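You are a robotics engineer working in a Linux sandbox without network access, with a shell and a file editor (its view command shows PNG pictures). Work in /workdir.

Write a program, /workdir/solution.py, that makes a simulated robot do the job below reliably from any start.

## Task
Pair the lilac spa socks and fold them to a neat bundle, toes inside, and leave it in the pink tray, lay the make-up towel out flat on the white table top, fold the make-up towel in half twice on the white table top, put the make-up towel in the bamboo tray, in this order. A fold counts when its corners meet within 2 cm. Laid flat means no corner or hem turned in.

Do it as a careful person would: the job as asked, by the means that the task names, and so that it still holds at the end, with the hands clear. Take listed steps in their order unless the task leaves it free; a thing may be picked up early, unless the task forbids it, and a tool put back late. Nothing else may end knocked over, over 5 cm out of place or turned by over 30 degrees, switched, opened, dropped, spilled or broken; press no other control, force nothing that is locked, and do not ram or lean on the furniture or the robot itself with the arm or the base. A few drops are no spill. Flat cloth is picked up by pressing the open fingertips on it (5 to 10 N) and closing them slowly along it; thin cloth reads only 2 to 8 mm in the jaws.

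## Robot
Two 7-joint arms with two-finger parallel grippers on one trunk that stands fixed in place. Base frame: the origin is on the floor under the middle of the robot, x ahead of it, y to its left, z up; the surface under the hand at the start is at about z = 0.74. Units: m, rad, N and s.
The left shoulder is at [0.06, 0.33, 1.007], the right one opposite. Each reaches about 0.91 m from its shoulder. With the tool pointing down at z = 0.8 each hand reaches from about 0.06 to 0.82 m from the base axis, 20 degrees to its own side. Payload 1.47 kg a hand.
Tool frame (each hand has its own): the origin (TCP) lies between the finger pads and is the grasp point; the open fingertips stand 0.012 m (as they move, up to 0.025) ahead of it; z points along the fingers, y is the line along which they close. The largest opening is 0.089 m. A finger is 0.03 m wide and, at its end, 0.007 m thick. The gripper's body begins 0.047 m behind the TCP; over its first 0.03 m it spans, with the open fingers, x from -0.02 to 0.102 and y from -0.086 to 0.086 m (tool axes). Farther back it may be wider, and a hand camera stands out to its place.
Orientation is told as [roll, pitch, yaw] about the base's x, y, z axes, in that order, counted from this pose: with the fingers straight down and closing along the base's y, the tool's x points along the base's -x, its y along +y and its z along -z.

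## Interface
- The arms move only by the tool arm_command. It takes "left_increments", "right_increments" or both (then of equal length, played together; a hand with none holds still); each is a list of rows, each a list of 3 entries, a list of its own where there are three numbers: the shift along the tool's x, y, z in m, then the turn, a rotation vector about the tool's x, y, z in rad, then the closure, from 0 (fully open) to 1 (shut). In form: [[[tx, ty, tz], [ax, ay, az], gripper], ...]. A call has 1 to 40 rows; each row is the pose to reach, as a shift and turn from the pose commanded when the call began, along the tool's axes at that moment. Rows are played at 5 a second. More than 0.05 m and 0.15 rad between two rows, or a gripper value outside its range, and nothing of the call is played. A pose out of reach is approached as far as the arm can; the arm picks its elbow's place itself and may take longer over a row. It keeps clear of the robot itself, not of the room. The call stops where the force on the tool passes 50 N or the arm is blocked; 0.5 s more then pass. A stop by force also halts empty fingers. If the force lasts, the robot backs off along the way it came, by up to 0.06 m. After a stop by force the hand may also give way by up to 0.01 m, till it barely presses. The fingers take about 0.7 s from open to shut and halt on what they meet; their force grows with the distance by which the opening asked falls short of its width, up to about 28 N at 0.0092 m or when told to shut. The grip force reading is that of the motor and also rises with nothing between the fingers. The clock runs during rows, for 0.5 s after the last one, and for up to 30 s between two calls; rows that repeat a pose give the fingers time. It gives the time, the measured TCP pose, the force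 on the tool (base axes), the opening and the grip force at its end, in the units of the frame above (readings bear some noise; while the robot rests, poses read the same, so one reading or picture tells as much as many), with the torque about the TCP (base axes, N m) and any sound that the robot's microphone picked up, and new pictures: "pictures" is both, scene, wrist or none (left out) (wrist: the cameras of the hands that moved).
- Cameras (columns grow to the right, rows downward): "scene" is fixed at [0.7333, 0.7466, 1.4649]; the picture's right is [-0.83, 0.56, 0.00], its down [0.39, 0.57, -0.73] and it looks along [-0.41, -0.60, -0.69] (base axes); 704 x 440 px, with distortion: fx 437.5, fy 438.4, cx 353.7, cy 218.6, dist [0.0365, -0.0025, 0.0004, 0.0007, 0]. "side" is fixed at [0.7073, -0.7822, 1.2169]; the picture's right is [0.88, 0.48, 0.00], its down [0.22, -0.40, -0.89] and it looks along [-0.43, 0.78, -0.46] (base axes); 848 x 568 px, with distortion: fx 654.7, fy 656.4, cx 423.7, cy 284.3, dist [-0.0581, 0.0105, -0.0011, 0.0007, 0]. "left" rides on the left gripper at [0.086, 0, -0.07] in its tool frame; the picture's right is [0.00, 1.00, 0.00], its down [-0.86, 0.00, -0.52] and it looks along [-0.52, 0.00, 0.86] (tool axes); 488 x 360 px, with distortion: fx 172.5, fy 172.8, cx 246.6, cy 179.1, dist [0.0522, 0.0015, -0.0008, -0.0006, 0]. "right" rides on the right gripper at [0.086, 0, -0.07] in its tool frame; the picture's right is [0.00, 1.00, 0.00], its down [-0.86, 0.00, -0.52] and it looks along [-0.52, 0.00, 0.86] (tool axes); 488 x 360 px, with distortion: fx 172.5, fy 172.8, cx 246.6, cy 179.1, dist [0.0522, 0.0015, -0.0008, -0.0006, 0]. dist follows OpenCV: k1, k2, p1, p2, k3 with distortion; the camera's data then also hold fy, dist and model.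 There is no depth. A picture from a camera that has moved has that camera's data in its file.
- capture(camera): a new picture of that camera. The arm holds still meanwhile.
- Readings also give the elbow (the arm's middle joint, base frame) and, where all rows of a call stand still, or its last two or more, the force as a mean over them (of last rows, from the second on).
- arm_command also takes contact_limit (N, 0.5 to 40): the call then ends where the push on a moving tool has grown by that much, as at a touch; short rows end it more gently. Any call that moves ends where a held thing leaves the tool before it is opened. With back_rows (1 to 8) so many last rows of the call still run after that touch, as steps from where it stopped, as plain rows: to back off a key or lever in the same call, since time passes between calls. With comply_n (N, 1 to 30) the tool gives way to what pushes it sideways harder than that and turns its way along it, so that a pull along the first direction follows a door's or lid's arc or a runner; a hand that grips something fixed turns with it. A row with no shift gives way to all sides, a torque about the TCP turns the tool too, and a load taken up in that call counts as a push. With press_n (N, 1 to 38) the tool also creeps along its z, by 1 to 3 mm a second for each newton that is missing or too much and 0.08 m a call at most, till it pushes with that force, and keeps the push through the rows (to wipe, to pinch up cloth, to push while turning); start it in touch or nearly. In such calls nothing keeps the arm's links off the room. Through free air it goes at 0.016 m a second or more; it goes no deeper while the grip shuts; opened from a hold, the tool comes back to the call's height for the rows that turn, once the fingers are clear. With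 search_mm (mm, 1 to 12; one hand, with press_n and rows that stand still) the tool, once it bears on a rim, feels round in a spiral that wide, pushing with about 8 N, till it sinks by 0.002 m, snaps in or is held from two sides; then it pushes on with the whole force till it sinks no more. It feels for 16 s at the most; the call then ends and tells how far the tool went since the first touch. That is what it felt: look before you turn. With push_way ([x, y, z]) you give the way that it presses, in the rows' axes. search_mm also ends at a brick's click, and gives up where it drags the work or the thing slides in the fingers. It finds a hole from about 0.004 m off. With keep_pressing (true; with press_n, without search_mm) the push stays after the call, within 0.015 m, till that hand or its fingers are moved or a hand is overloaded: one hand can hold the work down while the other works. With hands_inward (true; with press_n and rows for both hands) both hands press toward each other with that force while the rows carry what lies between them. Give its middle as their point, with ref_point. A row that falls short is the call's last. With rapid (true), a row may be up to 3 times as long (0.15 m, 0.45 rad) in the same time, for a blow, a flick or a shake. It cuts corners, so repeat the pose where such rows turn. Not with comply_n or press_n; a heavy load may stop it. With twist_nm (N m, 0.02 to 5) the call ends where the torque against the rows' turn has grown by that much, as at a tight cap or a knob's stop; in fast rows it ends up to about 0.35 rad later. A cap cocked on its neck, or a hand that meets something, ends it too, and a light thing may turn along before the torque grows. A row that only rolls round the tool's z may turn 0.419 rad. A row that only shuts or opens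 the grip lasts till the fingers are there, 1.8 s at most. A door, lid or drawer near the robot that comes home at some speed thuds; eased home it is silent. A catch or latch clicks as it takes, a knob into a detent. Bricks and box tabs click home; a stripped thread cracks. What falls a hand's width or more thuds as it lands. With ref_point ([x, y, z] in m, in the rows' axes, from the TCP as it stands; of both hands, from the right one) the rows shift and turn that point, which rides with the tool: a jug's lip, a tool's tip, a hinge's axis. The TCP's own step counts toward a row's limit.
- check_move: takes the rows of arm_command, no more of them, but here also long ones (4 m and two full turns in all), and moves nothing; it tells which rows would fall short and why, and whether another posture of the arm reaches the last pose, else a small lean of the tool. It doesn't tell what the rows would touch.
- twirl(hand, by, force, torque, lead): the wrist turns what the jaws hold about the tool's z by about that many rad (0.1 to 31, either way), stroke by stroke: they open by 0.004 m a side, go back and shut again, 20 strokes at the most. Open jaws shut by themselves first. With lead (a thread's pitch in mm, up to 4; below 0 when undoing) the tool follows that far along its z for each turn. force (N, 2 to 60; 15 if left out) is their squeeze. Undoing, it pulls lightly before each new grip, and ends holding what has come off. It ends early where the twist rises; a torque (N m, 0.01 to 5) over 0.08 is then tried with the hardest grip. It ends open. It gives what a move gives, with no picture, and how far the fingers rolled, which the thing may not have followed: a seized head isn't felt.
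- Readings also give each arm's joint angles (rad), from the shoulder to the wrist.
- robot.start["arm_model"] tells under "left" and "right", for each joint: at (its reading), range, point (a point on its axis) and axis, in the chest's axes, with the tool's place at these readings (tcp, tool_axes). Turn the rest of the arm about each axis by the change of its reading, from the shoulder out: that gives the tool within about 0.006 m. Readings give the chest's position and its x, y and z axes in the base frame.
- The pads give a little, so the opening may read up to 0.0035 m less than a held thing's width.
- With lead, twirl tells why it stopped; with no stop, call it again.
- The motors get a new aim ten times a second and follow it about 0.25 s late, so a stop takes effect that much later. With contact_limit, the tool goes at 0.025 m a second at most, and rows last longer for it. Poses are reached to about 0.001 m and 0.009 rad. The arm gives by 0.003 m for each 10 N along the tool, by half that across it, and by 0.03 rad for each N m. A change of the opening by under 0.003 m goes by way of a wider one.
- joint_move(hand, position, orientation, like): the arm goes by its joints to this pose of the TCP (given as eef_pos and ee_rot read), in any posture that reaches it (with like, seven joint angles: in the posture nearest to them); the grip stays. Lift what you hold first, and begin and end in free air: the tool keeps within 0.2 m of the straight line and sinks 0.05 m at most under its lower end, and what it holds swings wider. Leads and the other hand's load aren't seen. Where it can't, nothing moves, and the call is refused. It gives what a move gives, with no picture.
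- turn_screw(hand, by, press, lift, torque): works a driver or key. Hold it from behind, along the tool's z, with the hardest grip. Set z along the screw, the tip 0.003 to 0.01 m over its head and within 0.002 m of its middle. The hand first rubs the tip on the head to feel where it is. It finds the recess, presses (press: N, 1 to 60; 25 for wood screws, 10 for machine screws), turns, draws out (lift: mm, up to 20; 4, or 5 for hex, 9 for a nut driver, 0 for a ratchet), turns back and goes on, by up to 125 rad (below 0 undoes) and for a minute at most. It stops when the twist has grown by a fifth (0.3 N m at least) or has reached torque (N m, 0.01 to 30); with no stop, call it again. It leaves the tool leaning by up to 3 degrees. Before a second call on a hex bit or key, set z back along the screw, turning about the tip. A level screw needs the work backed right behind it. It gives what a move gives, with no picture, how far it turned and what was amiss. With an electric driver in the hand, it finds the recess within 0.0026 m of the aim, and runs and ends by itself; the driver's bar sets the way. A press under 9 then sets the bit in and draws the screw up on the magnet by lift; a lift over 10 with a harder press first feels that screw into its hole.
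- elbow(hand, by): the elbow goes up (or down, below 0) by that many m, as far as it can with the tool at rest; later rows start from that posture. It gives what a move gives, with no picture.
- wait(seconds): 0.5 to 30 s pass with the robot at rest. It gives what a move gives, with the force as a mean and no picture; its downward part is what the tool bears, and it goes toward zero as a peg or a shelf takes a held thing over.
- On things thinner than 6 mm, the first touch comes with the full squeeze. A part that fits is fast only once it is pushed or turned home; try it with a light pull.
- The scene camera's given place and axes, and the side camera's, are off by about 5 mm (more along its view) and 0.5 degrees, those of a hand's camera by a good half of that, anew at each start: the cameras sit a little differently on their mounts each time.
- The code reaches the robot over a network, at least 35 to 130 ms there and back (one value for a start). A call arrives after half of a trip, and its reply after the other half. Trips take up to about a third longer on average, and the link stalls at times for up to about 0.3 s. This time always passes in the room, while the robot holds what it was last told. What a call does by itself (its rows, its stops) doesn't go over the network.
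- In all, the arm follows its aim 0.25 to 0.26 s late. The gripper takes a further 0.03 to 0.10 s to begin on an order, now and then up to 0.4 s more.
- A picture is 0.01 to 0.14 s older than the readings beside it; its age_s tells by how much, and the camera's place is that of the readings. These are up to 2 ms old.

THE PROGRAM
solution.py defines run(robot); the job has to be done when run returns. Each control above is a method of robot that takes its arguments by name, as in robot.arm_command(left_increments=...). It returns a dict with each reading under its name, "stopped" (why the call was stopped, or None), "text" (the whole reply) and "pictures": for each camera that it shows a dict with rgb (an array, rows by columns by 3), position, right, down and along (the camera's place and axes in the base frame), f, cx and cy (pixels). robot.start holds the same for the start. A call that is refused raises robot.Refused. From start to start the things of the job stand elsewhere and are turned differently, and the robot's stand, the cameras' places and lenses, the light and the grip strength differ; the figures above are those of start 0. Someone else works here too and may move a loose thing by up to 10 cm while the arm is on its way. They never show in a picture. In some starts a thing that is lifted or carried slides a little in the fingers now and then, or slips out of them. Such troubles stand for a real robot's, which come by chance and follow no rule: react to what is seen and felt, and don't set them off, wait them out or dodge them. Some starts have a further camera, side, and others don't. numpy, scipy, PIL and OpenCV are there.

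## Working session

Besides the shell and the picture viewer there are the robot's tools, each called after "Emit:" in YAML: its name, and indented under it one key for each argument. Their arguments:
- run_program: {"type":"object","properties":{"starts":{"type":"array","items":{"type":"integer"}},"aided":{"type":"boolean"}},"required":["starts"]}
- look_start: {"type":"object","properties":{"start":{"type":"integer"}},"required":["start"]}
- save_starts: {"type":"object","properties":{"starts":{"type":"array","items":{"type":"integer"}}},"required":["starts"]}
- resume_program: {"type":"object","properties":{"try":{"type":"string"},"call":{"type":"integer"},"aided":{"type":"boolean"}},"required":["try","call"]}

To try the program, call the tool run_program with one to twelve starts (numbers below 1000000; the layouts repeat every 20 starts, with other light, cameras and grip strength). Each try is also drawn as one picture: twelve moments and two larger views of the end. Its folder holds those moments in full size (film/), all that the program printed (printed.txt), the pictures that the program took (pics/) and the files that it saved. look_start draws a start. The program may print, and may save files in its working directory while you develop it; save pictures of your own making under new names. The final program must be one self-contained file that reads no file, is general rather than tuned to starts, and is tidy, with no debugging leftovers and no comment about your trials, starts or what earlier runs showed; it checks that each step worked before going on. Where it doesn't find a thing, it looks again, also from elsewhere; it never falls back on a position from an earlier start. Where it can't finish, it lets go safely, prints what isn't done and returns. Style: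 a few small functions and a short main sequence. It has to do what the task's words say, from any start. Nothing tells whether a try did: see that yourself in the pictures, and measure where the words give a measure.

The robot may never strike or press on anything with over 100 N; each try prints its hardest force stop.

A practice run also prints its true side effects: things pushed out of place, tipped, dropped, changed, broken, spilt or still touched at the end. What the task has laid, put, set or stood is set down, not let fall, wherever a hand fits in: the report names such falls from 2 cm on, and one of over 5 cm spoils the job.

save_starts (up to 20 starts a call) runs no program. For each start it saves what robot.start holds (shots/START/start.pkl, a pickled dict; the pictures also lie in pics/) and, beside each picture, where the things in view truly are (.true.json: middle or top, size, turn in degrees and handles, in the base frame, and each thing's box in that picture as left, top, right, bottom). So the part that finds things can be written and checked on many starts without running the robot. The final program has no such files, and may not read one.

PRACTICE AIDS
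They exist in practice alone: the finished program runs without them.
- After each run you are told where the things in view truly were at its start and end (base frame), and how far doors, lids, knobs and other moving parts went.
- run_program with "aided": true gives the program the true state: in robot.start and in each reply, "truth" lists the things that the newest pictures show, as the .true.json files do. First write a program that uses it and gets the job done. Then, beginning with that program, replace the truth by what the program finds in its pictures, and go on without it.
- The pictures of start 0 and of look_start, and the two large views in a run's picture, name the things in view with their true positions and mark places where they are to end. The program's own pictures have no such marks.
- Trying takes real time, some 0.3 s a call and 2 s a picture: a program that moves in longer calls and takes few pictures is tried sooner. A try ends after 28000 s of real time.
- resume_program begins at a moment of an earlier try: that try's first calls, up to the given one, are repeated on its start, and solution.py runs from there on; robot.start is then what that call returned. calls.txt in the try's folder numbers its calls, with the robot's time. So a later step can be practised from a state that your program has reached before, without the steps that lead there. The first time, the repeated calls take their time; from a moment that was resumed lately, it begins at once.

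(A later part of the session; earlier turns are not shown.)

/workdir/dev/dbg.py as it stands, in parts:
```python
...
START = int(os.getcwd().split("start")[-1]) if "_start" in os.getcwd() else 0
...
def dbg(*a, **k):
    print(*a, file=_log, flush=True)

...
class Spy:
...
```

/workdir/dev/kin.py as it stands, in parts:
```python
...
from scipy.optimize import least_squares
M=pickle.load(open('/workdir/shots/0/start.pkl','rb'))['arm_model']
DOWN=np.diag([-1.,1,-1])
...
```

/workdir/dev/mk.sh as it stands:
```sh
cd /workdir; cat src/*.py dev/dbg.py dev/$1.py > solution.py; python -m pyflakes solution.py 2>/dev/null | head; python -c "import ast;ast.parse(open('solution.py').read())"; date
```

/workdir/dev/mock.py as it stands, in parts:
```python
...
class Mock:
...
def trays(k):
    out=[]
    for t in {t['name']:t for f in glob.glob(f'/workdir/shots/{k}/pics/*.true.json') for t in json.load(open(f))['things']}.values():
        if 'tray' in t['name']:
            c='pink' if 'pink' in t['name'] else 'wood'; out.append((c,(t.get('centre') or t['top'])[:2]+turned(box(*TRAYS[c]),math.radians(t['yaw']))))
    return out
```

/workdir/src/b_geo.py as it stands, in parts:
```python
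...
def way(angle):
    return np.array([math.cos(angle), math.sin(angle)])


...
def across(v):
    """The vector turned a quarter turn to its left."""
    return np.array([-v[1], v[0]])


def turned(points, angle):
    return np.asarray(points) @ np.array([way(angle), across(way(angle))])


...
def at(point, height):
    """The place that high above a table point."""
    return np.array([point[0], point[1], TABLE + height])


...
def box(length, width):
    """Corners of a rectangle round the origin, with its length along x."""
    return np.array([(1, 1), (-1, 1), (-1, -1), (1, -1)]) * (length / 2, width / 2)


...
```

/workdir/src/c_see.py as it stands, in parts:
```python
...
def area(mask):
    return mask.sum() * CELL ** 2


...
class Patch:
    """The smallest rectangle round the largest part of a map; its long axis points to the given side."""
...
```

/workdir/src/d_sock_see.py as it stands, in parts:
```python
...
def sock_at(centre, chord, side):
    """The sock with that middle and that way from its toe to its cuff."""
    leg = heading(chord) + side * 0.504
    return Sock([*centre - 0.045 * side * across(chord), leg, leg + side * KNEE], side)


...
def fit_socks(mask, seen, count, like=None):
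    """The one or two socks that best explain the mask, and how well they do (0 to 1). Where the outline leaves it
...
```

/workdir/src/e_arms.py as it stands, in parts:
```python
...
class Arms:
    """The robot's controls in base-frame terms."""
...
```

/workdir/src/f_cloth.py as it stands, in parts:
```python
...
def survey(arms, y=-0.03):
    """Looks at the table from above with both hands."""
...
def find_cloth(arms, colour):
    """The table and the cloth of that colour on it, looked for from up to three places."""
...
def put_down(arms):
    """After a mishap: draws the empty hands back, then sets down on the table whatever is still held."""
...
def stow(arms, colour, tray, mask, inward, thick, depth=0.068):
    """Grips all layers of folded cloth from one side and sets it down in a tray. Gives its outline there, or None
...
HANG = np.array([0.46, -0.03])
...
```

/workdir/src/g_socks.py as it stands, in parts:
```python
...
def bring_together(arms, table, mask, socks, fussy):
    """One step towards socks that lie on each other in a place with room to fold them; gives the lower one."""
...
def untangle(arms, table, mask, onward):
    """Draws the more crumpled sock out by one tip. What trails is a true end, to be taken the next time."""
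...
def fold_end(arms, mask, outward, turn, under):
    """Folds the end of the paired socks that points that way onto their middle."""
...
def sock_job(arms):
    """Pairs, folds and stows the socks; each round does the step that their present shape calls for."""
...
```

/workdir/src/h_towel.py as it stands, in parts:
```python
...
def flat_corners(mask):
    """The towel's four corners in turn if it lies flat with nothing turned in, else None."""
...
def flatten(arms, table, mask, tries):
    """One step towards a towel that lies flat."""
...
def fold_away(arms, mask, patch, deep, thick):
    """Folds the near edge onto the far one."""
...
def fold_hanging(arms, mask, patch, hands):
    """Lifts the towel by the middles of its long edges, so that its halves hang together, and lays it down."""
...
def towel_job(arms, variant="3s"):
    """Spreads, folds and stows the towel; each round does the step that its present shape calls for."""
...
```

```bash
cd /workdir && cat src/g_socks.py src/h_towel.py src/i_main.py
```

```text
# ---------------------------------------------------------------- the socks

SOCK_AREA = 0.034
SOCK_PLACE = np.array([0.5, 0.0])
SOCK_DROP = 0.127
FLAP = 0.135


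def ends_for_hands(sock, target):
    """Which hand takes which end of a sock to bring it to the target."""
    return zip(HANDS, ("cuff", "toe") if (sock.chord + target.chord)[1] > 0 else ("toe", "cuff"))


def draw_out(arms, hand, taken, onward):
    """Lays a sock that hangs by one end along the table in a roomy place, with that end pointing onward."""
    room = free_spot(taken, box(0.2, 0.47), SOCK_PLACE)[1]
    yaw = math.pi * round((arms.state(hand)[3] + middle_yaw(hand, room)) / math.tau)
    arms.move({hand: [Pose(at(arms.place(hand), 0.41), None, (0, 0)), Pose(at(room, 0.42), yaw)]})
    drape(arms, {hand: room + 0.155 * onward}, -onward, 0.32)
    let_go(arms, {hand: 0.025 * onward})


def pull_out(arms, mask, taken, tip, outward, onward):
    """Peels a sock up by one end and lays it out elsewhere."""
    hand = "left" if tip[1] + 0.1 * onward[1] > 0 else "right"
    nip = Nip(hand, tip, -outward, 0.034, 0.005)
    take(arms, [nip], "sock", mask)
    arms.move({hand: [Pose(at(tip - 0.1 * outward, 0.14)), Pose(at(tip - 0.17 * outward, 0.3))]})
    draw_out(arms, hand, taken, onward)


def side_of(sock, name):
    """The way along the table in which that end of the sock points."""
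    return Y * np.sign(sock.end(name)[1][1])


def grip_place(mask, clear, sock, name):
    """How far from one end the hollow side can be pinched, and its edge there."""
    def worth(inset):
        edge = sock.hollow_edge(name, inset)
        cloth = sample(mask, edge - np.outer(np.arange(0.006, 0.06, 0.004), sock.hollow)).mean()
        return min(sample(clear, edge + 0.015 * sock.hollow)[0], 0.025) + 0.05 * min(cloth, 0.6)

    inset = max((0.015, 0.03, 0.045, 0.06), key=worth)
    own = mask & (clearance(paint(sock.shape)) < 0.008)
    return inset, edge_of(own, sock.hollow_edge(name, inset), sock.hollow, 0.006)


def carry_sock(arms, mask, taken, sock, target, other):
    """Lifts a sock by both ends of its hollow side and lays it, turned over if need be, in the target's place. If
    one end slips, the other hand lays the sock out."""
    taken, turn = taken | paint(other.shape), wrap(heading(target.chord) - heading(sock.chord))
    names, nips, ends = dict(ends_for_hands(sock, target)), [], {}
    for hand, name in names.items():
        inset, edge = grip_place(mask, clearance(taken), sock, name)
        ends[hand] = target.hollow_edge(name, inset) - 0.027 * target.hollow
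        nips.append(Nip(hand, edge, -sock.hollow, 0.03, 0.004, turn, ends[hand]))
    take(arms, nips, "sock", mask)
    try:
        arms.move({nip.hand: [Pose(at(nip.point + 0.005 * nip.inward, 0.035)),
                              Pose(at(nip.point + 0.06 * nip.inward, 0.185)),
                              Pose(at(ends[nip.hand] - 0.1 * target.hollow, 0.19), nip.yaw + turn, (0, 0))]
                   for nip in nips}, 0.15)
        drape(arms, ends, -target.hollow, SOCK_DROP, 0.003 * (target is other))
    except Mishap:
        empty, hand = sorted(HANDS, key=arms.holds)
        if arms.holds(empty) or not arms.holds(hand) or arms.place(hand)[2] < TABLE + 0.04:
            raise
        arms.move({empty: [Pose(arms.place(empty) + [0, 0, 0.1], opening=OPEN), parked(empty)]})
        return draw_out(arms, hand, taken, side_of(other, names[hand]))
    return let_go(arms, {hand: 0.025 * target.hollow for hand in HANDS})


def same_way(sock, other):
    """Whether the hands can take one sock onto the other without crossing."""
    side = np.sign((sock.chord + other.chord)[1])
    return min(side * sock.chord[1], side * other.chord[1]) > -0.25


def set_out(arms, mask, taken, socks):
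    """Lays one of the socks in a roomy place; one that points the wrong way is turned halfway round."""
    options = []
    for sock, other in (socks, socks[::-1]):
        chords = [Y * np.sign((sock.chord + other.chord)[1])] if same_way(sock, other) else [X, -X]
        for chord, side in itertools.product(chords, (1, -1)):
            shape = sock_at(np.zeros(2), chord, side).shape
            cost, spot = free_spot(taken | paint(other.shape), shape + 0.12 * np.outer(shape @ chord, chord), SOCK_PLACE)
            target = sock_at(spot, chord, side)
            cost += sum(overreach(hand, target.hollow_edge(name, 0.015)) for hand, name in ends_for_hands(target, other))
            options.append((cost + max(0.88 - sock.flatness(mask), 0), sock, target, other))
    cost, sock, target, other = min(options, key=lambda option: option[0])
    dbg("SETOUT", round(float(cost), 3), sock.centre.round(3), target.centre.round(3), target.chord.round(1), target.side)
    carry_sock(arms, mask, taken, sock, target, other)


def part_socks(arms, table, mask, socks):
    """Takes the upper of two socks off the lower by its freer end."""
    upper = upper_sock(table, socks)
    lower = socks[socks[0] is upper]
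    taken = table.taken(but=mask) | paint(lower.shape)
    name = max(("cuff", "toe"), key=lambda name: min(sample(clearance(paint(lower.shape)), upper.end(name)[0])[0], 0.05))
    pull_out(arms, mask, taken, *upper.end(name), side_of(lower, name))


def bring_together(arms, table, mask, socks, fussy):
    """One step towards socks that lie on each other in a place with room to fold them; gives the lower one."""
    taken = table.taken(but=mask)

    def cramp(sock):
        room = sample(clearance(taken), [sock.cuff, sock.toe]).min()
        dbg("BASE?", sock.centre.round(3), round(float(room), 3), round(sock.flatness(mask), 2))
        return (max(0.06 - room, 0) / 0.03 + (abs(sock.centre[0] - SOCK_PLACE[0]) / 0.19) ** 3 + abs(sock.chord[0]) ** 4
                + max(0.88 - sock.flatness(mask), 0) / 0.05)

    base, sock = sorted(socks, key=cramp)
    if area(paint(base.shape) & paint(sock.shape)) > 0.004:
        part_socks(arms, table, mask, socks)
    elif same_way(sock, base) and (cramp(base) < 1 or not fussy):
        carry_sock(arms, mask, taken, sock, base, base)
    else:
        set_out(arms, mask, taken, socks)
    return base


def untangle(arms, table, mask, onward):
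    """Draws the more crumpled sock out by one tip. What trails is a true end, to be taken the next time."""
    part = min(blobs(mask, 0.002), key=lambda part: fit_socks(part, table.seen, 1)[1])
    heap = Patch(part, onward)
    tip = heap.farthest(heap.axis)
    outward = unit(tip - GRID[part & (np.linalg.norm(GRID - tip, axis=2) < 0.06)].mean(0))
    pull_out(arms, mask, table.taken(but=part), tip, outward, onward)


def fold_end(arms, mask, outward, turn, under):
    """Folds the end of the paired socks that points that way onto their middle."""
    edge, outward = limb_end(mask, outward)
    crease = edge - FLAP * outward
    goal = crease + (FLAP - 0.008) * turned(-outward, turn)
    hand = "left" if 2 * edge[1] + goal[1] > 0 else "right"
    fold(arms, [Nip(hand, edge, -outward, 0.034, 0.009, turn, goal)], [crease], [goal], "sock", mask, under)


def sock_job(arms):
    """Pairs, folds and stows the socks; each round does the step that their present shape calls for."""
    pair, folds = None, 0
    for tries in range(ROUNDS):
        try:
            table, mask = find_cloth(arms, "sock")
            patch, (one, one_fit) = Patch(mask), fit_socks(mask, table.seen, 1, pair)
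            dbg("LOOK", arms.robot.n, folds, round(area(mask), 4), round(patch.length, 3), round(patch.width, 3), round(one_fit, 3), [(s.ankle.round(3).tolist(), s.side, round(math.degrees(heading(s.chord)))) for s in one])
            if one_fit > 0.8:
                pair, folds = one[0], 1
                fold_end(arms, mask, pair.foot, 0.44 * pair.side, under=0.01)
            elif folds >= 1 and area(mask) < 0.95 * SOCK_AREA and 0.2 < patch.length < 0.33:
                folds = 2
                fold_end(arms, mask, pair.leg, -0.54 * pair.side, under=0.02)
            elif folds == 2 and area(mask) < 0.7 * SOCK_AREA and patch.length <= 0.2:
                inward = across(patch.axis) * -np.sign(across(patch.axis) @ pair.hollow)
                if stow(arms, "sock", "pink", mask, inward, 0.022):
                    return True
            else:
                folds = 0
                two, two_fit = fit_socks(mask, table.seen, 2)
                dbg("TWO", round(two_fit, 3), [(s.ankle.round(3).tolist(), s.side, round(math.degrees(heading(s.chord))), round(s.flatness(mask), 2)) for s in two])
                if two_fit > 0.7 and min(sock.flatness(mask) for sock in two) > 0.65:
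                    pair = bring_together(arms, table, mask, two, fussy=tries < 4)
                else:
                    untangle(arms, table, mask, Y * (-1) ** tries)
        except Mishap as mishap:
            dbg("MISHAP", mishap)
            put_down(arms)
    return False


# ---------------------------------------------------------------- the towel

def flat_corners(mask):
    """The towel's four corners in turn if it lies flat with nothing turned in, else None."""
    found = corners(mask)
    if len(found) != 4 or area(mask) < 0.955 * TOWEL.prod():
        return None
    sides = np.sort([gap(a.point, b.point) for a, b in zip(found, found[1:] + found[:1])])
    dbg("FLAT?", sides.round(3))
    whole = np.all(sides > TOWEL[[1, 1, 0, 0]] - 0.025)
    return found if whole and all(abs(c.angle - 90) < 14 and c.missing < 0.008 for c in found) else None


def upper_hem(table, mask):
    """The two ends of the long hem that lies uppermost on a towel folded along its diagonal, and the way into it."""
    rim, inside, hems = outline(mask)[::2], clearance(~mask), []
    ends = rim[list(np.unravel_index(spatial.distance.cdist(rim, rim).argmax(), (len(rim),) * 2))]
    for corner in corners(mask):
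        near, far = sorted(ends, key=lambda end: gap(end, corner.point))
        if gap(near, corner.point) > 0.17 and gap(far, corner.point) > 0.33:
            line, inward = np.linspace(corner.point, far, 200), across(unit(far - corner.point))
            hidden = line[sample(inside, line) > 0.015]
            contrast = table.line_contrast(hidden, inward) if len(hidden) > 30 else 0.03
            hems.append((contrast, corner.point, far, inward * np.sign(inward @ corner.inward)))
    dbg("HEMS", [(round(float(h[0]), 3), h[1].round(2).tolist(), round(gap(h[1], h[2]), 3)) for h in hems])
    if not hems:
        raise Mishap("no long hem of the towel shows")
    return max(hems, key=lambda hem: hem[0])[1:]


def spread_by(arms, mask, room, one, two, inward):
    """Lifts the towel by the two ends of a long hem, draws it taut and lays it down trailing behind."""
    left, right = sorted((one, two), key=lambda end: -end[1])
    along, turn = unit(left - right), wrap(math.pi / 2 - heading(left - right))
    nips = [Nip(hand, end + 0.01 * inward, -SIGN[hand] * along, 0.034, 0.003, turn)
            for hand, end in zip(HANDS, (left, right))]
    take(arms, nips, "towel", mask)
    half, trailing = gap(left, right) / 2 - 0.05, X * np.sign(turned(inward, turn)[0])
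    arms.move({nip.hand: [Pose(at(nip.point + 0.012 * nip.inward + 0.03 * inward, 0.12)),
                          Pose(at((0.5, room[1] + SIGN[nip.hand] * half), 0.38), nip.yaw + turn, (0, 0))]
               for nip in nips}, 0.18)
    offsets, hang = stretch(arms, room[1], 2 * half + 0.12), TOWEL[1] - 0.012
    drape(arms, {hand: room + offset - (hang - TOWEL[1] / 2) * trailing for hand, offset in offsets.items()},
          trailing, hang)
    let_go(arms, {hand: 0.035 * SIGN[hand] * Y for hand in HANDS})


def open_out(arms, mask, taken, room, in_middle):
    """Finds a diagonal of the crumpled towel in the air, lays it down and spreads it by the hem that then shows."""
    offsets = hold_by_ends(arms, pick_up_heap(arms, mask, taken, in_middle), "towel", math.hypot(*TOWEL), room[1])
    drape(arms, {hand: room + offset - 0.1 * X for hand, offset in offsets.items()}, X, 0.25)
    let_go(arms, {hand: 0.025 * SIGN[hand] * Y for hand in HANDS})
    table, mask = find_cloth(arms, "towel")
    dbg("LOOK M")
    spread_by(arms, mask, room, *upper_hem(table, mask))


def flatten(arms, table, mask, tries):
    """One step towards a towel that lies flat."""
    taken = table.taken(but=mask)
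    room = free_spot(taken, box(0.33, 0.58), (0.5, -0.05))[1]
    dbg("ROOM", room)
    pairs = [(a.flaw + b.flaw + abs(gap(a.point, b.point) - TOWEL[0] + 0.006) / 0.01, a, b)
             for a, b in itertools.combinations(corners(mask), 2) if abs(unit(a.point - b.point)[1]) > 0.3]
    flaw, a, b = min(pairs, key=lambda entry: entry[0], default=(99, None, None))
    dbg("PAIR", flaw)
    if flaw < 7 and area(mask) > 0.65 * TOWEL.prod():
        inward = across(unit(a.point - b.point))
        spread_by(arms, mask, room, a.point, b.point, inward * np.sign(inward @ (a.inward + b.inward)))
    else:
        open_out(arms, mask, taken, room, in_middle=tries % 3 == 2)


def fold_away(arms, mask, patch, deep, thick):
    """Folds the near edge onto the far one."""
    nips, goals, left = [], [], across(deep)
    for hand in HANDS:
        near, far = (patch.farthest(SIGN[hand] * left + sign * deep) + 0.002 * sign * deep - 0.018 * SIGN[hand] * left
                     for sign in (-1, 1))
        nips.append(Nip(hand, near, unit(far - near), 0.034, thick, crowded=-SIGN[hand] * Y * (patch.length < 0.35)))
        goals.append(far)
    creases = [(nip.point - nip.depth * nip.inward + goal) / 2 for nip, goal in zip(nips, goals)]
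    fold(arms, nips, creases, goals, "towel", mask, under=0.001 + thick)


def fold_hanging(arms, mask, patch, hands):
    """Lifts the towel by the middles of its long edges, so that its halves hang together, and lays it down."""
    deep = -across(patch.axis)
    near, far = ((patch.farthest(sign * deep + patch.axis) + patch.farthest(sign * deep - patch.axis)) / 2
                 for sign in (-1, 1))
    near, far = edge_of(mask, near, -deep), edge_of(mask, far, deep)
    points = {"right": near + 0.012 * deep, "left": far - 0.012 * deep} if hands == 2 else {"left": (near + far) / 2}
    nips = [Nip(hand, point - 0.008 * patch.axis, patch.axis, 0.028, 0.0) for hand, point in points.items()]
    take(arms, nips, "towel", mask)
    hang, slack = TOWEL[0] / 2 - 0.02, {"left": -0.003 * deep, "right": 0.003 * deep}
    arms.move({nip.hand: [Pose(at(points[nip.hand] + slack[nip.hand], hang + 0.06), None, (0, 0))] for nip in nips}, 0.13)
    shots(arms, [])
    drape(arms, {hand: point + slack[hand] + 0.09 * patch.axis for hand, point in points.items()}, -patch.axis, hang)
    let_go(arms, {hand: 0.03 * patch.axis for hand in points})


def towel_job(arms, variant="3s"):
    """Spreads, folds and stows the towel; each round does the step that its present shape calls for."""
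    folds = 0
    for tries in range(ROUNDS):
        try:
            table, mask = find_cloth(arms, "towel")
            patch, found = Patch(mask), flat_corners(mask)
            dbg("LOOK", arms.robot.n, folds, round(area(mask), 4), round(patch.length, 3), round(patch.width, 3), round(patch.filled, 2), [(round(c.angle), round(1000 * c.missing)) for c in corners(mask)])
            if found:
                folds = 1
                fold_hanging(arms, mask, patch, 2) if variant[0] == "3" else fold_away(arms, mask, patch, -across(patch.axis), 0.001)
            elif folds >= 1 and variant[0] == "1" and patch.measures(TOWEL[0], TOWEL[1] / 2, 0.03, 0.035):
                folds = 2
                fold_hanging(arms, mask, patch, 1)
            elif folds >= 1 and variant[0] == "3" and patch.measures(TOWEL[1], TOWEL[0] / 2, 0.04, 0.035):
                folds = 2
                fold_away(arms, mask, patch, Patch(mask, X).axis, 0.004)
            elif folds == 2 and patch.length < 0.27 and patch.width < 0.19:
                if variant[1] == "e":
                    stow(arms, "towel", "wood", mask, -patch.axis, 0.008, 0.04)
                else:
                    stow(arms, "towel", "wood", mask, -across(patch.axis), 0.008, 0.068 if variant[1] == "s" else 0.04)
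                return True
            else:
                folds = 0
                flatten(arms, table, mask, tries)
        except Mishap as mishap:
            dbg("MISHAP", mishap)
            put_down(arms)
    return False


# ---------------------------------------------------------------- the job

def run(robot):
    arms = Arms(robot)
    if not sock_job(arms):
        print("Not done: the socks aren't folded in the pink tray, and the towel wasn't begun.")
    elif not towel_job(arms):
        print("Not done: the socks are in the pink tray, but the towel isn't folded in the bamboo tray.")
    else:
        print("Done: the socks are in the pink tray and the towel is in the bamboo tray.")
```

```bash
cd /workdir && ls dev; cat dev/mock.py dev/t_mock.py; cat dev/full.py dev/socks.py; cat dev/lib.py dev/ed.py
```

```text
a.png
b.png
cp.py
crop.py
dbg.py
e1.py
e2.py
e3.py
e4.py
e5.py
e6.py
e7.py
ed.py
fin.py
full.py
grips.py
kin.py
lg.py
lib.py
lib0.py
lk.py
looks.py
m0.png
m12.png
m18.png
m6.png
mk.sh
mock.py
mont.py
pm.py
runpics.py
sel.py
socks.py
t_fit.py
t_flat.py
t_hem.py
t_ik.py
t_mock.py
t_plan.py
t_q6.py
t_reach.py
t_sock.py
t_sock2.py
t_sock3.py
tops.py
vis.py
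xc.py
exec(open('/workdir/dev/lib.py').read())
import kin
def dbg(*a): print('   ',*a)
COL={'sock':(150,125,185),'towel':(50,120,120),'pink':(205,140,150),'wood':(200,155,90)}
class Mock:
    class Refused(Exception): pass
    def __init__(s,k=0,ik=False):
        s.start=pickle.load(open(f'/workdir/shots/{k}/start.pkl','rb')); s.n=0; s.t=0; s.ik=ik
        s.r={k:v for k,v in s.start.items() if k!='pictures'}; s.polys=[]
        s.q={h:np.array(s.r[h+'_joint angles']) for h in HANDS}
    def R(s,h): return Rotation.from_euler('xyz',s.r[h+'_ee_rot']).as_matrix()@DOWN
    def arm_command(s,**kw):
        s.r=dict(s.r); s.n+=1
        for h in HANDS:
            rows=kw.get(h+'_increments')
            if not rows: continue
            assert len(rows)<=40
            R,p=s.R(h),np.array(s.r[h+'_eef_pos']); a,b=np.zeros(3),Rotation.identity()
            for t,w,g in rows:
                w=Rotation.from_rotvec(w)
                assert gap(t,a)<0.05 and (w*b.inv()).magnitude()<0.15,(gap(t,a),(w*b.inv()).magnitude())
                a,b=np.array(t),w
                if s.ik:
                    q,e=kin.ik(h,p+R@a,R@b.as_matrix(),np.clip(s.q[h],*(np.array(kin.M[h]['range']).T+[[1e-4],[-1e-4]]))); s.q[h]=q
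                    if e>0.003 or q[5]<0.1: print('   IK',s.n,h,(p+R@a).round(2),round(e,3),q.round(1))
            s.r[h+'_eef_pos']=p+R@a; s.r[h+'_ee_rot']=Rotation.from_matrix(R@b.as_matrix()@DOWN).as_euler('xyz')
            if 'press_n' in kw: s.r[h+'_eef_pos'][2]=min(s.r[h+'_eef_pos'][2],0.765)
            s.r[h+'_width']=max(OPEN*(1-g),0.004); s.r[h+'_force']=np.array([0,0,kw.get('press_n',0)]); n=len(rows)
        s.t+=n/5+0.6; s.r.update(stopped=None,text='')
        return s.r
    def joint_move(s,hand,position,orientation,like):
        s.r=dict(s.r); s.r[hand+'_eef_pos']=np.array(position); s.r[hand+'_ee_rot']=np.array(orientation); s.r[hand+'_joint angles']=np.array(like); s.q[hand]=np.array(like); return s.r
    def capture(s,camera):
        p=dict(s.start['pictures'][camera]); R=s.R(camera)
        p.update(position=s.r[camera+'_eef_pos']+R@[0.086,0,-0.07],right=R@[0,1,0],down=R@unit([-0.86,0,-0.52]),along=R@unit([-0.52,0,0.86]),dist=np.zeros(5))
        v,u=np.mgrid[:360,:488]; d=p['along']+((u-p['cx'])/p['f'])[...,None]*p['right']+((v-p['cy'])/p['fy'])[...,None]*p['down']
        P=p['position']+d*((TABLE+0.004-p['position'][2])/np.minimum(d[...,2],-1e-3))[...,None]
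        rgb=np.full((360,488,3),(200,190,180),'u1')
        for c,poly in s.polys: rgb[sample(paint(poly),P.reshape(-1,3)).reshape(360,488)>0.5]=COL[c]
        p['rgb']=rgb; return {'pictures':{camera:p}}
def trays(k):
    out=[]
    for t in {t['name']:t for f in glob.glob(f'/workdir/shots/{k}/pics/*.true.json') for t in json.load(open(f))['things']}.values():
        if 'tray' in t['name']:
            c='pink' if 'pink' in t['name'] else 'wood'; out.append((c,(t.get('centre') or t['top'])[:2]+turned(box(*TRAYS[c]),math.radians(t['yaw']))))
    return out
exec(open('/workdir/dev/mock.py').read())
def setup(polys,k=0):
    m=Mock(k,len(sys.argv)>1); m.polys=trays(k)+polys; A=Arms(m); return (m,A)+find_cloth(A,polys[0][0])
a,b=sock_at(np.array([0.33,0.05]),way(1.9),-1),sock_at(np.array([0.6,0.0]),way(1.3),1)
for b in (sock_at(np.array([0.55,-0.05]),way(1.3),1),sock_at(np.array([0.55,0.0]),way(-1.3),1),sock_at(np.array([0.68,0.0]),way(1.3),1)):
    print('together'); m,A,T,mask=setup([('sock',a.shape),('sock',b.shape)]); two,q=fit_socks(mask,T.seen,2); bring_together(A,T,mask,two,True); print(m.t)
b=sock_at(np.array([0.53,0.0]),way(1.3),1)
print('fold'); m,A,T,mask=setup([('sock',b.shape)]); fold_end(A,mask,b.foot,0.44,0.012); survey(A); fold_end(A,mask,b.leg,-0.56,0.026); print(m.t)
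print('stow'); m,A,T,mask=setup([('sock',b.ankle+turned(box(0.16,0.1),1.3))]); stow_socks(A,mask,Patch(mask),b.hollow); print(m.t)
tw=np.array([0.5,-0.05])+turned(box(0.45,0.29),1.5)
print('towel'); m,A,T,mask=setup([('towel',tw)]); f=flat_corners(mask); print(area(mask),[(c.angle,c.missing) for c in f]); fold_lengthwise(A,mask,f); print(m.t); survey(A); flatten(A,T,mask,0); print(m.t)
print('across'); m,A,T,mask=setup([('towel',np.array([0.57,-0.05])+turned(box(0.45,0.145),1.5))]); fold_across(A,mask,Patch(mask)); print(m.t)
for k in (0,2,17,19,6):
    print('stow',k); m,A,T,mask=setup([('towel',np.array([0.57,0.06])+turned(box(0.225,0.145),1.5))],k); stow_towel(A,mask,Patch(mask)); print(m.t)
def lowest_tip(*a): return at(HANG,0.19)
print('open'); m,A,T,mask=setup([('towel',np.array([0.33,-0.25])+turned(box(0.2,0.2),1.0))])
try: flatten(A,T,mask,0)
except Mishap as e: print(e); put_down(A)
print(m.t)
print('untangle'); m,A,T,mask=setup([('sock',np.array([0.5,0.05])+turned(box(0.2,0.1),1.0))]); untangle(A,mask,T.taken(mask)); print(m.t)

_run = run
def run(robot):
    try:
        _run(Spy(robot))
    except SystemExit_:
        print("capped")
    except Exception:
        dbg(traceback.format_exc()); raise

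def run(robot):
    try:
        print(sock_job(Arms(Spy(robot))))
    except SystemExit_:
        print("capped")
    except Exception:
        dbg(traceback.format_exc()); raise
import sys,pickle,json,time,glob,os; sys.path.insert(0,'/workdir/dev')
from mont import mont
from vis import load, top
exec(''.join(open(f).read() for f in sorted(glob.glob('/workdir/src/*.py'))))
START=0
def dbg(*a): pass
def shots(*a): pass
def warp(pic,h=0.004):
    return cv2.remap(pic['rgb'][...,::-1].copy(), *project(pic, np.dstack([GRID, np.full(GRID.shape[:2], TABLE + h)])), cv2.INTER_CUBIC)
def draw(i,poly,c=(0,255,0)):
    cv2.polylines(i,[np.round(cells(poly)[:,::-1]*16).astype('i4')],True,c,1,cv2.LINE_AA,4)
def sub(f,a,b):
    f='/workdir/src/'+f if '/' not in f else f
    s=open(f).read(); assert s.count(a)==1,(f,a,s.count(a)); open(f,'w').write(s.replace(a,b))
def cut(f,a,b,new):
    f='/workdir/src/'+f if '/' not in f else f
    s=open(f).read(); i=s.index(a); j=s.index(b,i+1) if b else len(s); open(f,'w').write(s[:i]+new+s[j:])
```

```bash
cd /workdir && cat > dev/t_mock.py <<'E'
exec(open('/workdir/dev/mock.py').read())
def setup(polys,k=0):
    m=Mock(k,len(sys.argv)>1); m.polys=trays(k)+polys; A=Arms(m); return (m,A)+find_cloth(A,polys[0][0])
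a,b=sock_at(np.array([0.33,0.05]),way(1.9),-1),sock_at(np.array([0.6,0.0]),way(1.3),1)
for b in (sock_at(np.array([0.55,-0.05]),way(1.3),1),sock_at(np.array([0.55,0.0]),way(-1.3),1),sock_at(np.array([0.68,0.0]),way(1.3),1),sock_at(np.array([0.38,0.0]),way(1.3),1)):
    print('together'); m,A,T,mask=setup([('sock',a.shape),('sock',b.shape)]); two,q=fit_socks(mask,T.seen,2); bring_together(A,T,mask,two,True); print(m.t)
b=sock_at(np.array([0.53,0.0]),way(1.3),1)
print('fold'); m,A,T,mask=setup([('sock',b.shape)]); fold_end(A,mask,b.foot,0.44,0.012); survey(A); fold_end(A,mask,b.leg,-0.56,0.026); print(m.t)
print('stow'); m,A,T,mask=setup([('sock',b.ankle+turned(box(0.16,0.1),1.3))]); p=Patch(mask); stow(A,'sock','pink',mask,across(p.axis),0.022); print(m.t)
tw=np.array([0.5,-0.05])+turned(box(0.45,0.29),1.5)
print('towel'); m,A,T,mask=setup([('towel',tw)]); f=flat_corners(mask); print(area(mask),[(c.angle,c.missing) for c in f]); p=Patch(mask); fold_away(A,mask,p,-across(p.axis),0.001); print(m.t); survey(A); flatten(A,T,mask,0); print(m.t)
print('hang2'); m,A,T,mask=setup([('towel',tw)]); fold_hanging(A,mask,Patch(mask),2); print(m.t)
print('hang1'); m,A,T,mask=setup([('towel',np.array([0.57,-0.05])+turned(box(0.45,0.145),1.5))]); fold_hanging(A,mask,Patch(mask),1); print(m.t)
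print('away2'); m,A,T,mask=setup([('towel',np.array([0.5,-0.05])+turned(box(0.225,0.29),1.5))]); fold_away(A,mask,Patch(mask),Patch(mask,X).axis,0.004); print(m.t)
for k in (0,2,17,19,6):
    print('stow',k); m,A,T,mask=setup([('towel',np.array([0.57,0.0])+turned(box(0.225,0.145),1.5))],k); p=Patch(mask); stow(A,'towel','wood',mask,-across(p.axis),0.008); print(m.t)
def lowest_tip(*a): return at(HANG,0.19)
print('open'); m,A,T,mask=setup([('towel',np.array([0.33,-0.25])+turned(box(0.2,0.2),1.0))])
try: flatten(A,T,mask,0)
except Mishap as e: print(e); put_down(A)
print(m.t)
print('untangle'); m,A,T,mask=setup([('sock',np.array([0.5,0.05])+turned(box(0.2,0.1),1.0))]); untangle(A,T,mask,Y); print(m.t)
print(m.start['arm_model']['left']['range'])
E
time python dev/t_mock.py ik 2>&1 | grep -v UNMOVED | cut -c1-170; sh dev/mk.sh full
```

```text
together
    COSTS [0.42, 1.31, 1.26, 2.15]
    BASE? [0.33 0.05] 0.039 1.0
    BASE? [ 0.55 -0.05] 0.086 1.0
    BASE? [ 0.55 -0.05] 0.086 1.0
    THICK 0.0026 0.004 [ 0. -0.]
    THICK 0.0026 0.004 [ 0. -0.]
29.8
together
    COSTS [0.43, 1.2, 1.28, 2.03]
    BASE? [0.329 0.05 ] 0.039 1.0
    BASE? [ 0.55 -0.  ] 0.027 1.0
    SETOUT 0.011 [ 0.55 -0.  ] [ 0.49  -0.194] [-1.  0.] -1
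    THICK 0.0026 0.004 [ 0. -0.]
    THICK 0.0026 0.004 [ 0. -0.]
   IK 11 left [ 0.62 -0.23  0.85] 0.0 [ 0.3  1.1  0.6  1.4 -0.6  0.   1. ]
31.0
together
    COSTS [0.44, 1.33, 1.28, 2.16]
    BASE? [0.329 0.05 ] 0.039 1.0
    BASE? [ 0.68 -0.  ] 0.037 1.0
    BASE? [0.329 0.05 ] 0.039 1.0
    SETOUT 0.001 [0.329 0.05 ] [ 0.49 -0.02] [-0.  1.] 1
    THICK 0.0026 0.004 [ 0. -0.]
    THICK 0.0026 0.004 [ 0. -0.]
29.0
together
    COSTS [0.3, 0.98, 1.08, 1.75]
    BASE? [0.329 0.05 ] 0.04 1.0
    BASE? [0.38 0.  ] 0.087 1.0
    THICK 0.0033 0.005 [-0.  0.]
31.4
fold
    THICK 0.0039 0.009 [-0.  0.]
    THICK 0.0039 0.009 [0. 0.]
41.6
stow
    TRAY pink 1.18 [0.324 0.38 ] 94
    THICK 0.0136 0.022 [-0. -0.]
    TRAY pink 0.89 [0.3   0.372] 4
    TRAY pink end [0.3   0.372] 0.0159 [0.158, 0.101, np.float64(0.994), 0.163, 0.104, np.float64(0.993)]
39.800000000000004
towel
    FLAT? [0.289 0.29  0.446 0.447]
0.132012 [(90.58883236678176, np.float64(0.0015598512526170142)), (86.71478176072245, np.float64(0.0016540192349440235)), (91.55535517666246, np.float64(0.001486476293994
    THICK 0.0026 0.001 [0. 0.]
    THICK 0.0026 0.001 [0. 0.]
24.4
    ROOM [ 0.502 -0.104]
    PAIR 0.894298917525011
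    THICK 0.003 0.003 [ 0. -0.]
    THICK 0.003 0.003 [-0.  0.]
    SPAN 0.4657903208201173
53.199999999999996
hang2
    THICK 0.0018 0.0 [-0.  0.]
    THICK 0.0018 0.0 [-0.  0.]
27.6
hang1
    THICK 0.0018 0.0 [-0.  0.]
27.6
away2
    THICK 0.0031 0.004 [0. 0.]
    THICK 0.0031 0.004 [0. 0.]
24.4
stow 0
    TRAY wood 1.11 [0.56  0.364] 90
    THICK 0.0113 0.008 [0. 0.]
    TRAY wood 0.91 [0.56  0.352] 90
    TRAY wood end [0.56  0.364] 0.032 [0.223, 0.144, np.float64(0.995), 0.23, 0.149, np.float64(0.984)]
35.2
stow 2
    TRAY wood 1.01 [0.816 0.572] 110
    THICK 0.0113 0.008 [0. 0.]
    TRAY wood 0.93 [0.836 0.556] 110
    TRAY wood end [0.836 0.556] 0.022 [0.223, 0.137, np.float64(0.715), 0.23, 0.149, np.float64(0.984)]
36.8
stow 17
    TRAY wood 1.06 [0.768 0.476] 160
    THICK 0.0113 0.008 [0. 0.]
    TRAY wood 0.94 [0.8   0.476] 160
    TRAY wood end [0.8   0.476] 0.032 [0.223, 0.144, np.float64(0.998), 0.23, 0.149, np.float64(0.984)]
35.0
stow 19
    TRAY wood 1.05 [0.8   0.484] 38
    THICK 0.0113 0.008 [0. 0.]
    TRAY wood 0.94 [0.808 0.492] 38
    TRAY wood end [0.8   0.484] 0.032 [0.223, 0.144, np.float64(0.997), 0.23, 0.149, np.float64(0.984)]
37.8
stow 6
    TRAY wood 1.02 [0.784 0.484] 70
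    THICK 0.0113 0.008 [0. 0.]
    TRAY wood 0.87 [0.788 0.472] 70
    TRAY wood end [0.784 0.484] 0.0321 [0.224, 0.144, np.float64(0.997), 0.23, 0.149, np.float64(0.984)]
37.2
open
    ROOM [ 0.502 -0.104]
    PAIR 17.41367677384224
    TIP [ 0.46 -0.03  0.93] 0.52
    TIP [ 0.46 -0.03  0.93] 0.52
    SPAN 0.5800000000000001
    LOOK M
    HEMS []
no long hem of the towel shows
79.00000000000001
untangle
    COSTS [2.28, 2.24]
    THICK 0.0033 0.005 [ 0. -0.]
31.200000000000003
[[-3.05433, 3.05433], [-2.02458, 2.05949], [-3.05433, 3.05433], [-0.05236, 3.15905], [-3.05433, 3.05433], [-1.65806, 3.10669], [-3.05433, 3.05433]]
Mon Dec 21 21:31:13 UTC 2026
real	5m55.498s
user	5m10.416s
sys	0m2.660s
```

```bash
cd /workdir && cat dev/e7.py | head -60; ls runs | tail -30; cat dev/lk.py dev/cp.py dev/fin.py dev/lg.py
```

```text
import os
START=int(os.getcwd().split('start')[-1].split('_')[0])
VAR=(START//20)%2
HANG=np.array([0.45,-0.03])

def look(A,z=0.44):
    A.move({h:[Pose(at((0.42,-0.03+0.17*SIGN[h]),z),math.pi*SIGN[h],(0.3,0),OPEN)] for h in HANDS})
    return [Plan(A.picture(h),0.004) for h in HANDS]
def side(A):
    if 'side' in A.robot.start['pictures']: A.picture('side')

def park(h): return Pose(at((0.36,0.45*SIGN[h]),0.33),None,(0,0))
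def other(h): return 'left' if h=='right' else 'right'
def inward(h): return np.array([0.,-SIGN[h]])

def grip_yaw(A,h,p,n,later=0.0,prefer=None):
    mid=heading(p[:2]-SHOULDER[h])+SIGN[h]*math.pi
    ys=[wrist_yaw(h,p,heading(n)+s*math.pi/2) for s in (1,-1)]
    return min(ys,key=lambda y:max(abs(y-mid),abs(y+later-mid))*3*(max(abs(y-mid),abs(y+later-mid))>2.5)+0.3*abs(y-(A.yaw[h] if prefer is None else prefer)))

def nip(A,spots,depth=0.032,force=6,h0=0.036,heap=False,rim=0.014):
    w=depth+rim
    A.move({h:[Pose(at(p+(depth-w/2)*n,h0),y,(0,0),w)]*2 for h,(p,n,y) in spots.items()},0.15,**({'contact_limit':6} if heap else {}))
    for i in range(6):
        A.move({h:[Pose()]*4 for h in spots},press_n=force)
        if all(A.reply[h+'_force'][2]>0.6*force for h in spots): break
    if VAR==0 and not heap:
        A.move({h:[Pose(A.place(h)+np.r_[k*(w/2-0.002)*n,0],opening=(1-k)*w) for k in [*np.linspace(0,1,8)[1:],1]] for h,(p,n,y) in spots.items()},press_n=force)
    else:
        A.move({h:[Pose(opening=o) for o in list(np.arange(w-0.015,0.004,-0.015))+[0,0]] for h in spots},press_n=force)
    A.move({h:[Pose(A.place(h)+[0,0,0.015]),Pose()] for h in spots})
    return all(A.width(h)>0.0012 for h in spots)

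def take(A,spots,later={},prefer={},depth=0.032,h0=0.036):
    yaws={h:grip_yaw(A,h,p,n,later.get(h,0),prefer.get(h)) for h,(p,n) in spots.items()}
    A.move({h:[Pose(at(spots[h][0],0.13),yaws[h],(0,0),depth+0.014) if h in spots else park(h)] for h in HANDS})
    for h in spots: A.picture(h)
    ok=nip(A,{h:(p,n,yaws[h]) for h,(p,n) in spots.items()},depth,h0=h0)
    for h in spots: A.picture(h)
    return yaws if ok else None

def let_go(A,hs=HANDS,away={}):
    A.move({h:[Pose(opening=max(A.opening[h],0.03)),Pose(),Pose(A.place(h)+[*away.get(h,(0,0)),0.03]),Pose(A.place(h)+[*away.get(h,(0,0)),0.10])] for h in hs},0.12)

def top_pose(h):
    out=unit(HANG-SHOULDER[h])
    return Pose(at(HANG,0.72),heading(out)+SIGN[h]*math.pi,1.45*out)
def mid_pose(h,length,height=0.42):
    return Pose(at(HANG-min(0.14,0.42*length)*inward(h),height),SIGN[h]*3.2,0.9*unit(HANG-SHOULDER[h]))
def spy_pose(h,dx,height=0.42):
    return Pose(at(HANG-0.22*inward(h)+[dx,0],height),SIGN[h]*1.5*math.pi,1.1*inward(h),OPEN)

def lowest(views,ry=0.15):
    g=np.mgrid[-0.15:0.15:0.004,-ry:ry:0.004,0.04:0.70:0.004]
    pts=np.moveaxis(g,0,-1)+at(HANG,0); flat=pts.reshape(-1,pts.shape[2],3)
    m=np.all([v.shows('towel',flat) for v in views],0).reshape(pts.shape[:3])
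    lab,n=ndimage.label(m)
    if not n: return None
    m=lab==1+np.argmax(np.bincount(lab.ravel())[1:])
    P=pts[m]; z=P[:,2].min(); S=P[(P[:,2]>z+0.01)&(P[:,2]<z+0.03)]
009_start23
009_start28
009_start32
009_start34
009_start39
009_start7
010_start40
010_start41
010_start42
010_start43
010_start44
010_start45
010_start48
010_start50
010_start51
010_start55
010_start57
010_start59
011_start60
011_start62
011_start70
011_start75
011_start77
011_start79
011_start81
011_start83
011_start84
011_start86
011_start91
011_start94
# lk.py run cols x0,x1,y0,y1,res cam starts[:skip]... : survey picture before each LOOK
import sys; sys.path.insert(0,'/workdir/dev')
from vis import *; from mont import mont; from runpics import *
run=sys.argv[1]; cols=int(sys.argv[2]); x0,x1,y0,y1,res=map(float,sys.argv[3].split(',')); cam=sys.argv[4]; ims=[]
for s in sys.argv[5:]:
    skip=0
    if ':' in s: s,skip=s.split(':'); skip=int(skip)
    last={}; row=[]
    for n,c,l in events(run,s):
        if c: last[c]=l
        elif l.startswith(('LOOK','HUMPS')):
            f=last[cam if l.startswith('LOOK') else 'right']
            i=top(load(f),0.747,(x0,x1),(y0,y1),res); i=(255*(i/255.)**0.7).astype('u1'); cv2.putText(i,f'{s} #{n} {l[:4]}',(5,15),0,0.5,(255,0,0),1); row.append(i)
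    blank=(row or ims)[-1]*0; row=row[skip:skip+cols]
    ims+=row+[blank]*(cols-len(row))
cv2.imwrite('/workdir/dev/a.png',mont(ims,cols))
# cp.py run cols width crop(x0,x1,y0,y1 | -) start:cam:from:to ...  (negative from = last k pictures)
import sys,cv2; sys.path.insert(0,'/workdir/dev')
import numpy as np
from mont import mont; from runpics import *
run=sys.argv[1]; cols=int(sys.argv[2]); w=int(sys.argv[3]); crop=sys.argv[4]; ims=[]
for a in sys.argv[5:]:
    s,cam,lo,hi=(a.split(':')+[''])[:4]; lo=int(lo); ev=[e for e in events(run,s) if e[1] and (cam=='' or e[1] in cam.split(','))]
    ev=ev[lo:(int(hi) if hi else None)] if lo<0 else [e for e in ev if lo<=e[0]<=int(hi or lo)]
    for n,c,f in ev:
        i=cv2.imread(f)
        if crop!='-':
            x0,x1,y0,y1=map(int,crop.split(',')); i=i[y0:y1,x0:x1]
        i=(255*(i/255.)**0.75).astype('u1')
        k=w/i.shape[1]; i=cv2.resize(i,None,fx=k,fy=k,interpolation=cv2.INTER_AREA if k<1 else cv2.INTER_CUBIC)
        cv2.putText(i,f'{s} #{n}',(5,15),0,0.5,(0,0,255),1); ims.append(i)
cv2.imwrite('/workdir/dev/a.png',mont(ims,cols))
# fin.py run colour cols starts... : last left picture, top view round the tray
import sys; sys.path.insert(0,'/workdir/dev')
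from vis import *; from mont import mont; from runpics import *
run=sys.argv[1]; ims=[]
for s in sys.argv[4:]:
    f=None
    for n,c,l in events(run,s):
        if c=='left': last=l
        elif not c and l.startswith('TRAY '+sys.argv[2]): f=last; x,y=map(float,l.split('[')[1].split(']')[0].split())
    if f is None: continue
    r=0.15 if sys.argv[2]=='pink' else 0.2
    i=top(load(f),0.765,(x-r,x+r),(y-r,y+r),r/150); i=(255*(i/255.)**0.7).astype('u1'); cv2.putText(i,f'{s}',(5,15),0,0.5,(255,0,0),1); ims.append(i)
cv2.imwrite('/workdir/dev/a.png',mont(ims,int(sys.argv[3])))
import sys,re
# lg.py log from to
a=int(sys.argv[2]) if len(sys.argv)>2 else 0; b=int(sys.argv[3]) if len(sys.argv)>3 else 9999
n=0
for l in open(sys.argv[1]):
    m=re.match(r'  #(\d+) ',l)
    if m: n=int(m.group(1))
    if not a<=n<=b or 'capture' in l: continue
    l=re.sub(r'(-?\d+\.\d{3})\d+',r'\1',l.strip()); l=re.sub(r' [rq]=\[[^\]]*\]' if len(sys.argv)<5 else r' r=\[[^\]]*\]','',l).replace(', ',',').replace('np.float64','').replace('array','').replace('approached as far as the arm can','')
    print(l[:260])
```

```bash
cd /workdir && cat > dev/mix.py <<'E'

VARIANTS = {110: ("3s", "1s"), 111: ("1s", "3s"), 115: ("3s", "1e"), 101: ("1e", "3x"), 113: ("3x", "1s"), 118: ("3s", "1s"),
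            119: ("3s", "1s"), 104: ("1s", "3s"), 109: ("3x", "1e"), 108: ("1e", "3s"), 107: ("3s", "1s"), 102: ("1s", "3s")}
def run(robot):
    try:
        arms = Arms(Spy(robot))
        print(sock_job(arms))
        for v in VARIANTS[START]:
            dbg("VARIANT", v)
            print(v, towel_job(arms, v))
    except SystemExit_:
        print("capped")
    except Exception:
        dbg(traceback.format_exc()); raise
E
sed -i 's/^CAP = .*/CAP = 4000/' dev/dbg.py; sh dev/mk.sh mix
```

```text
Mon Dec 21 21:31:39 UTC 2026
```

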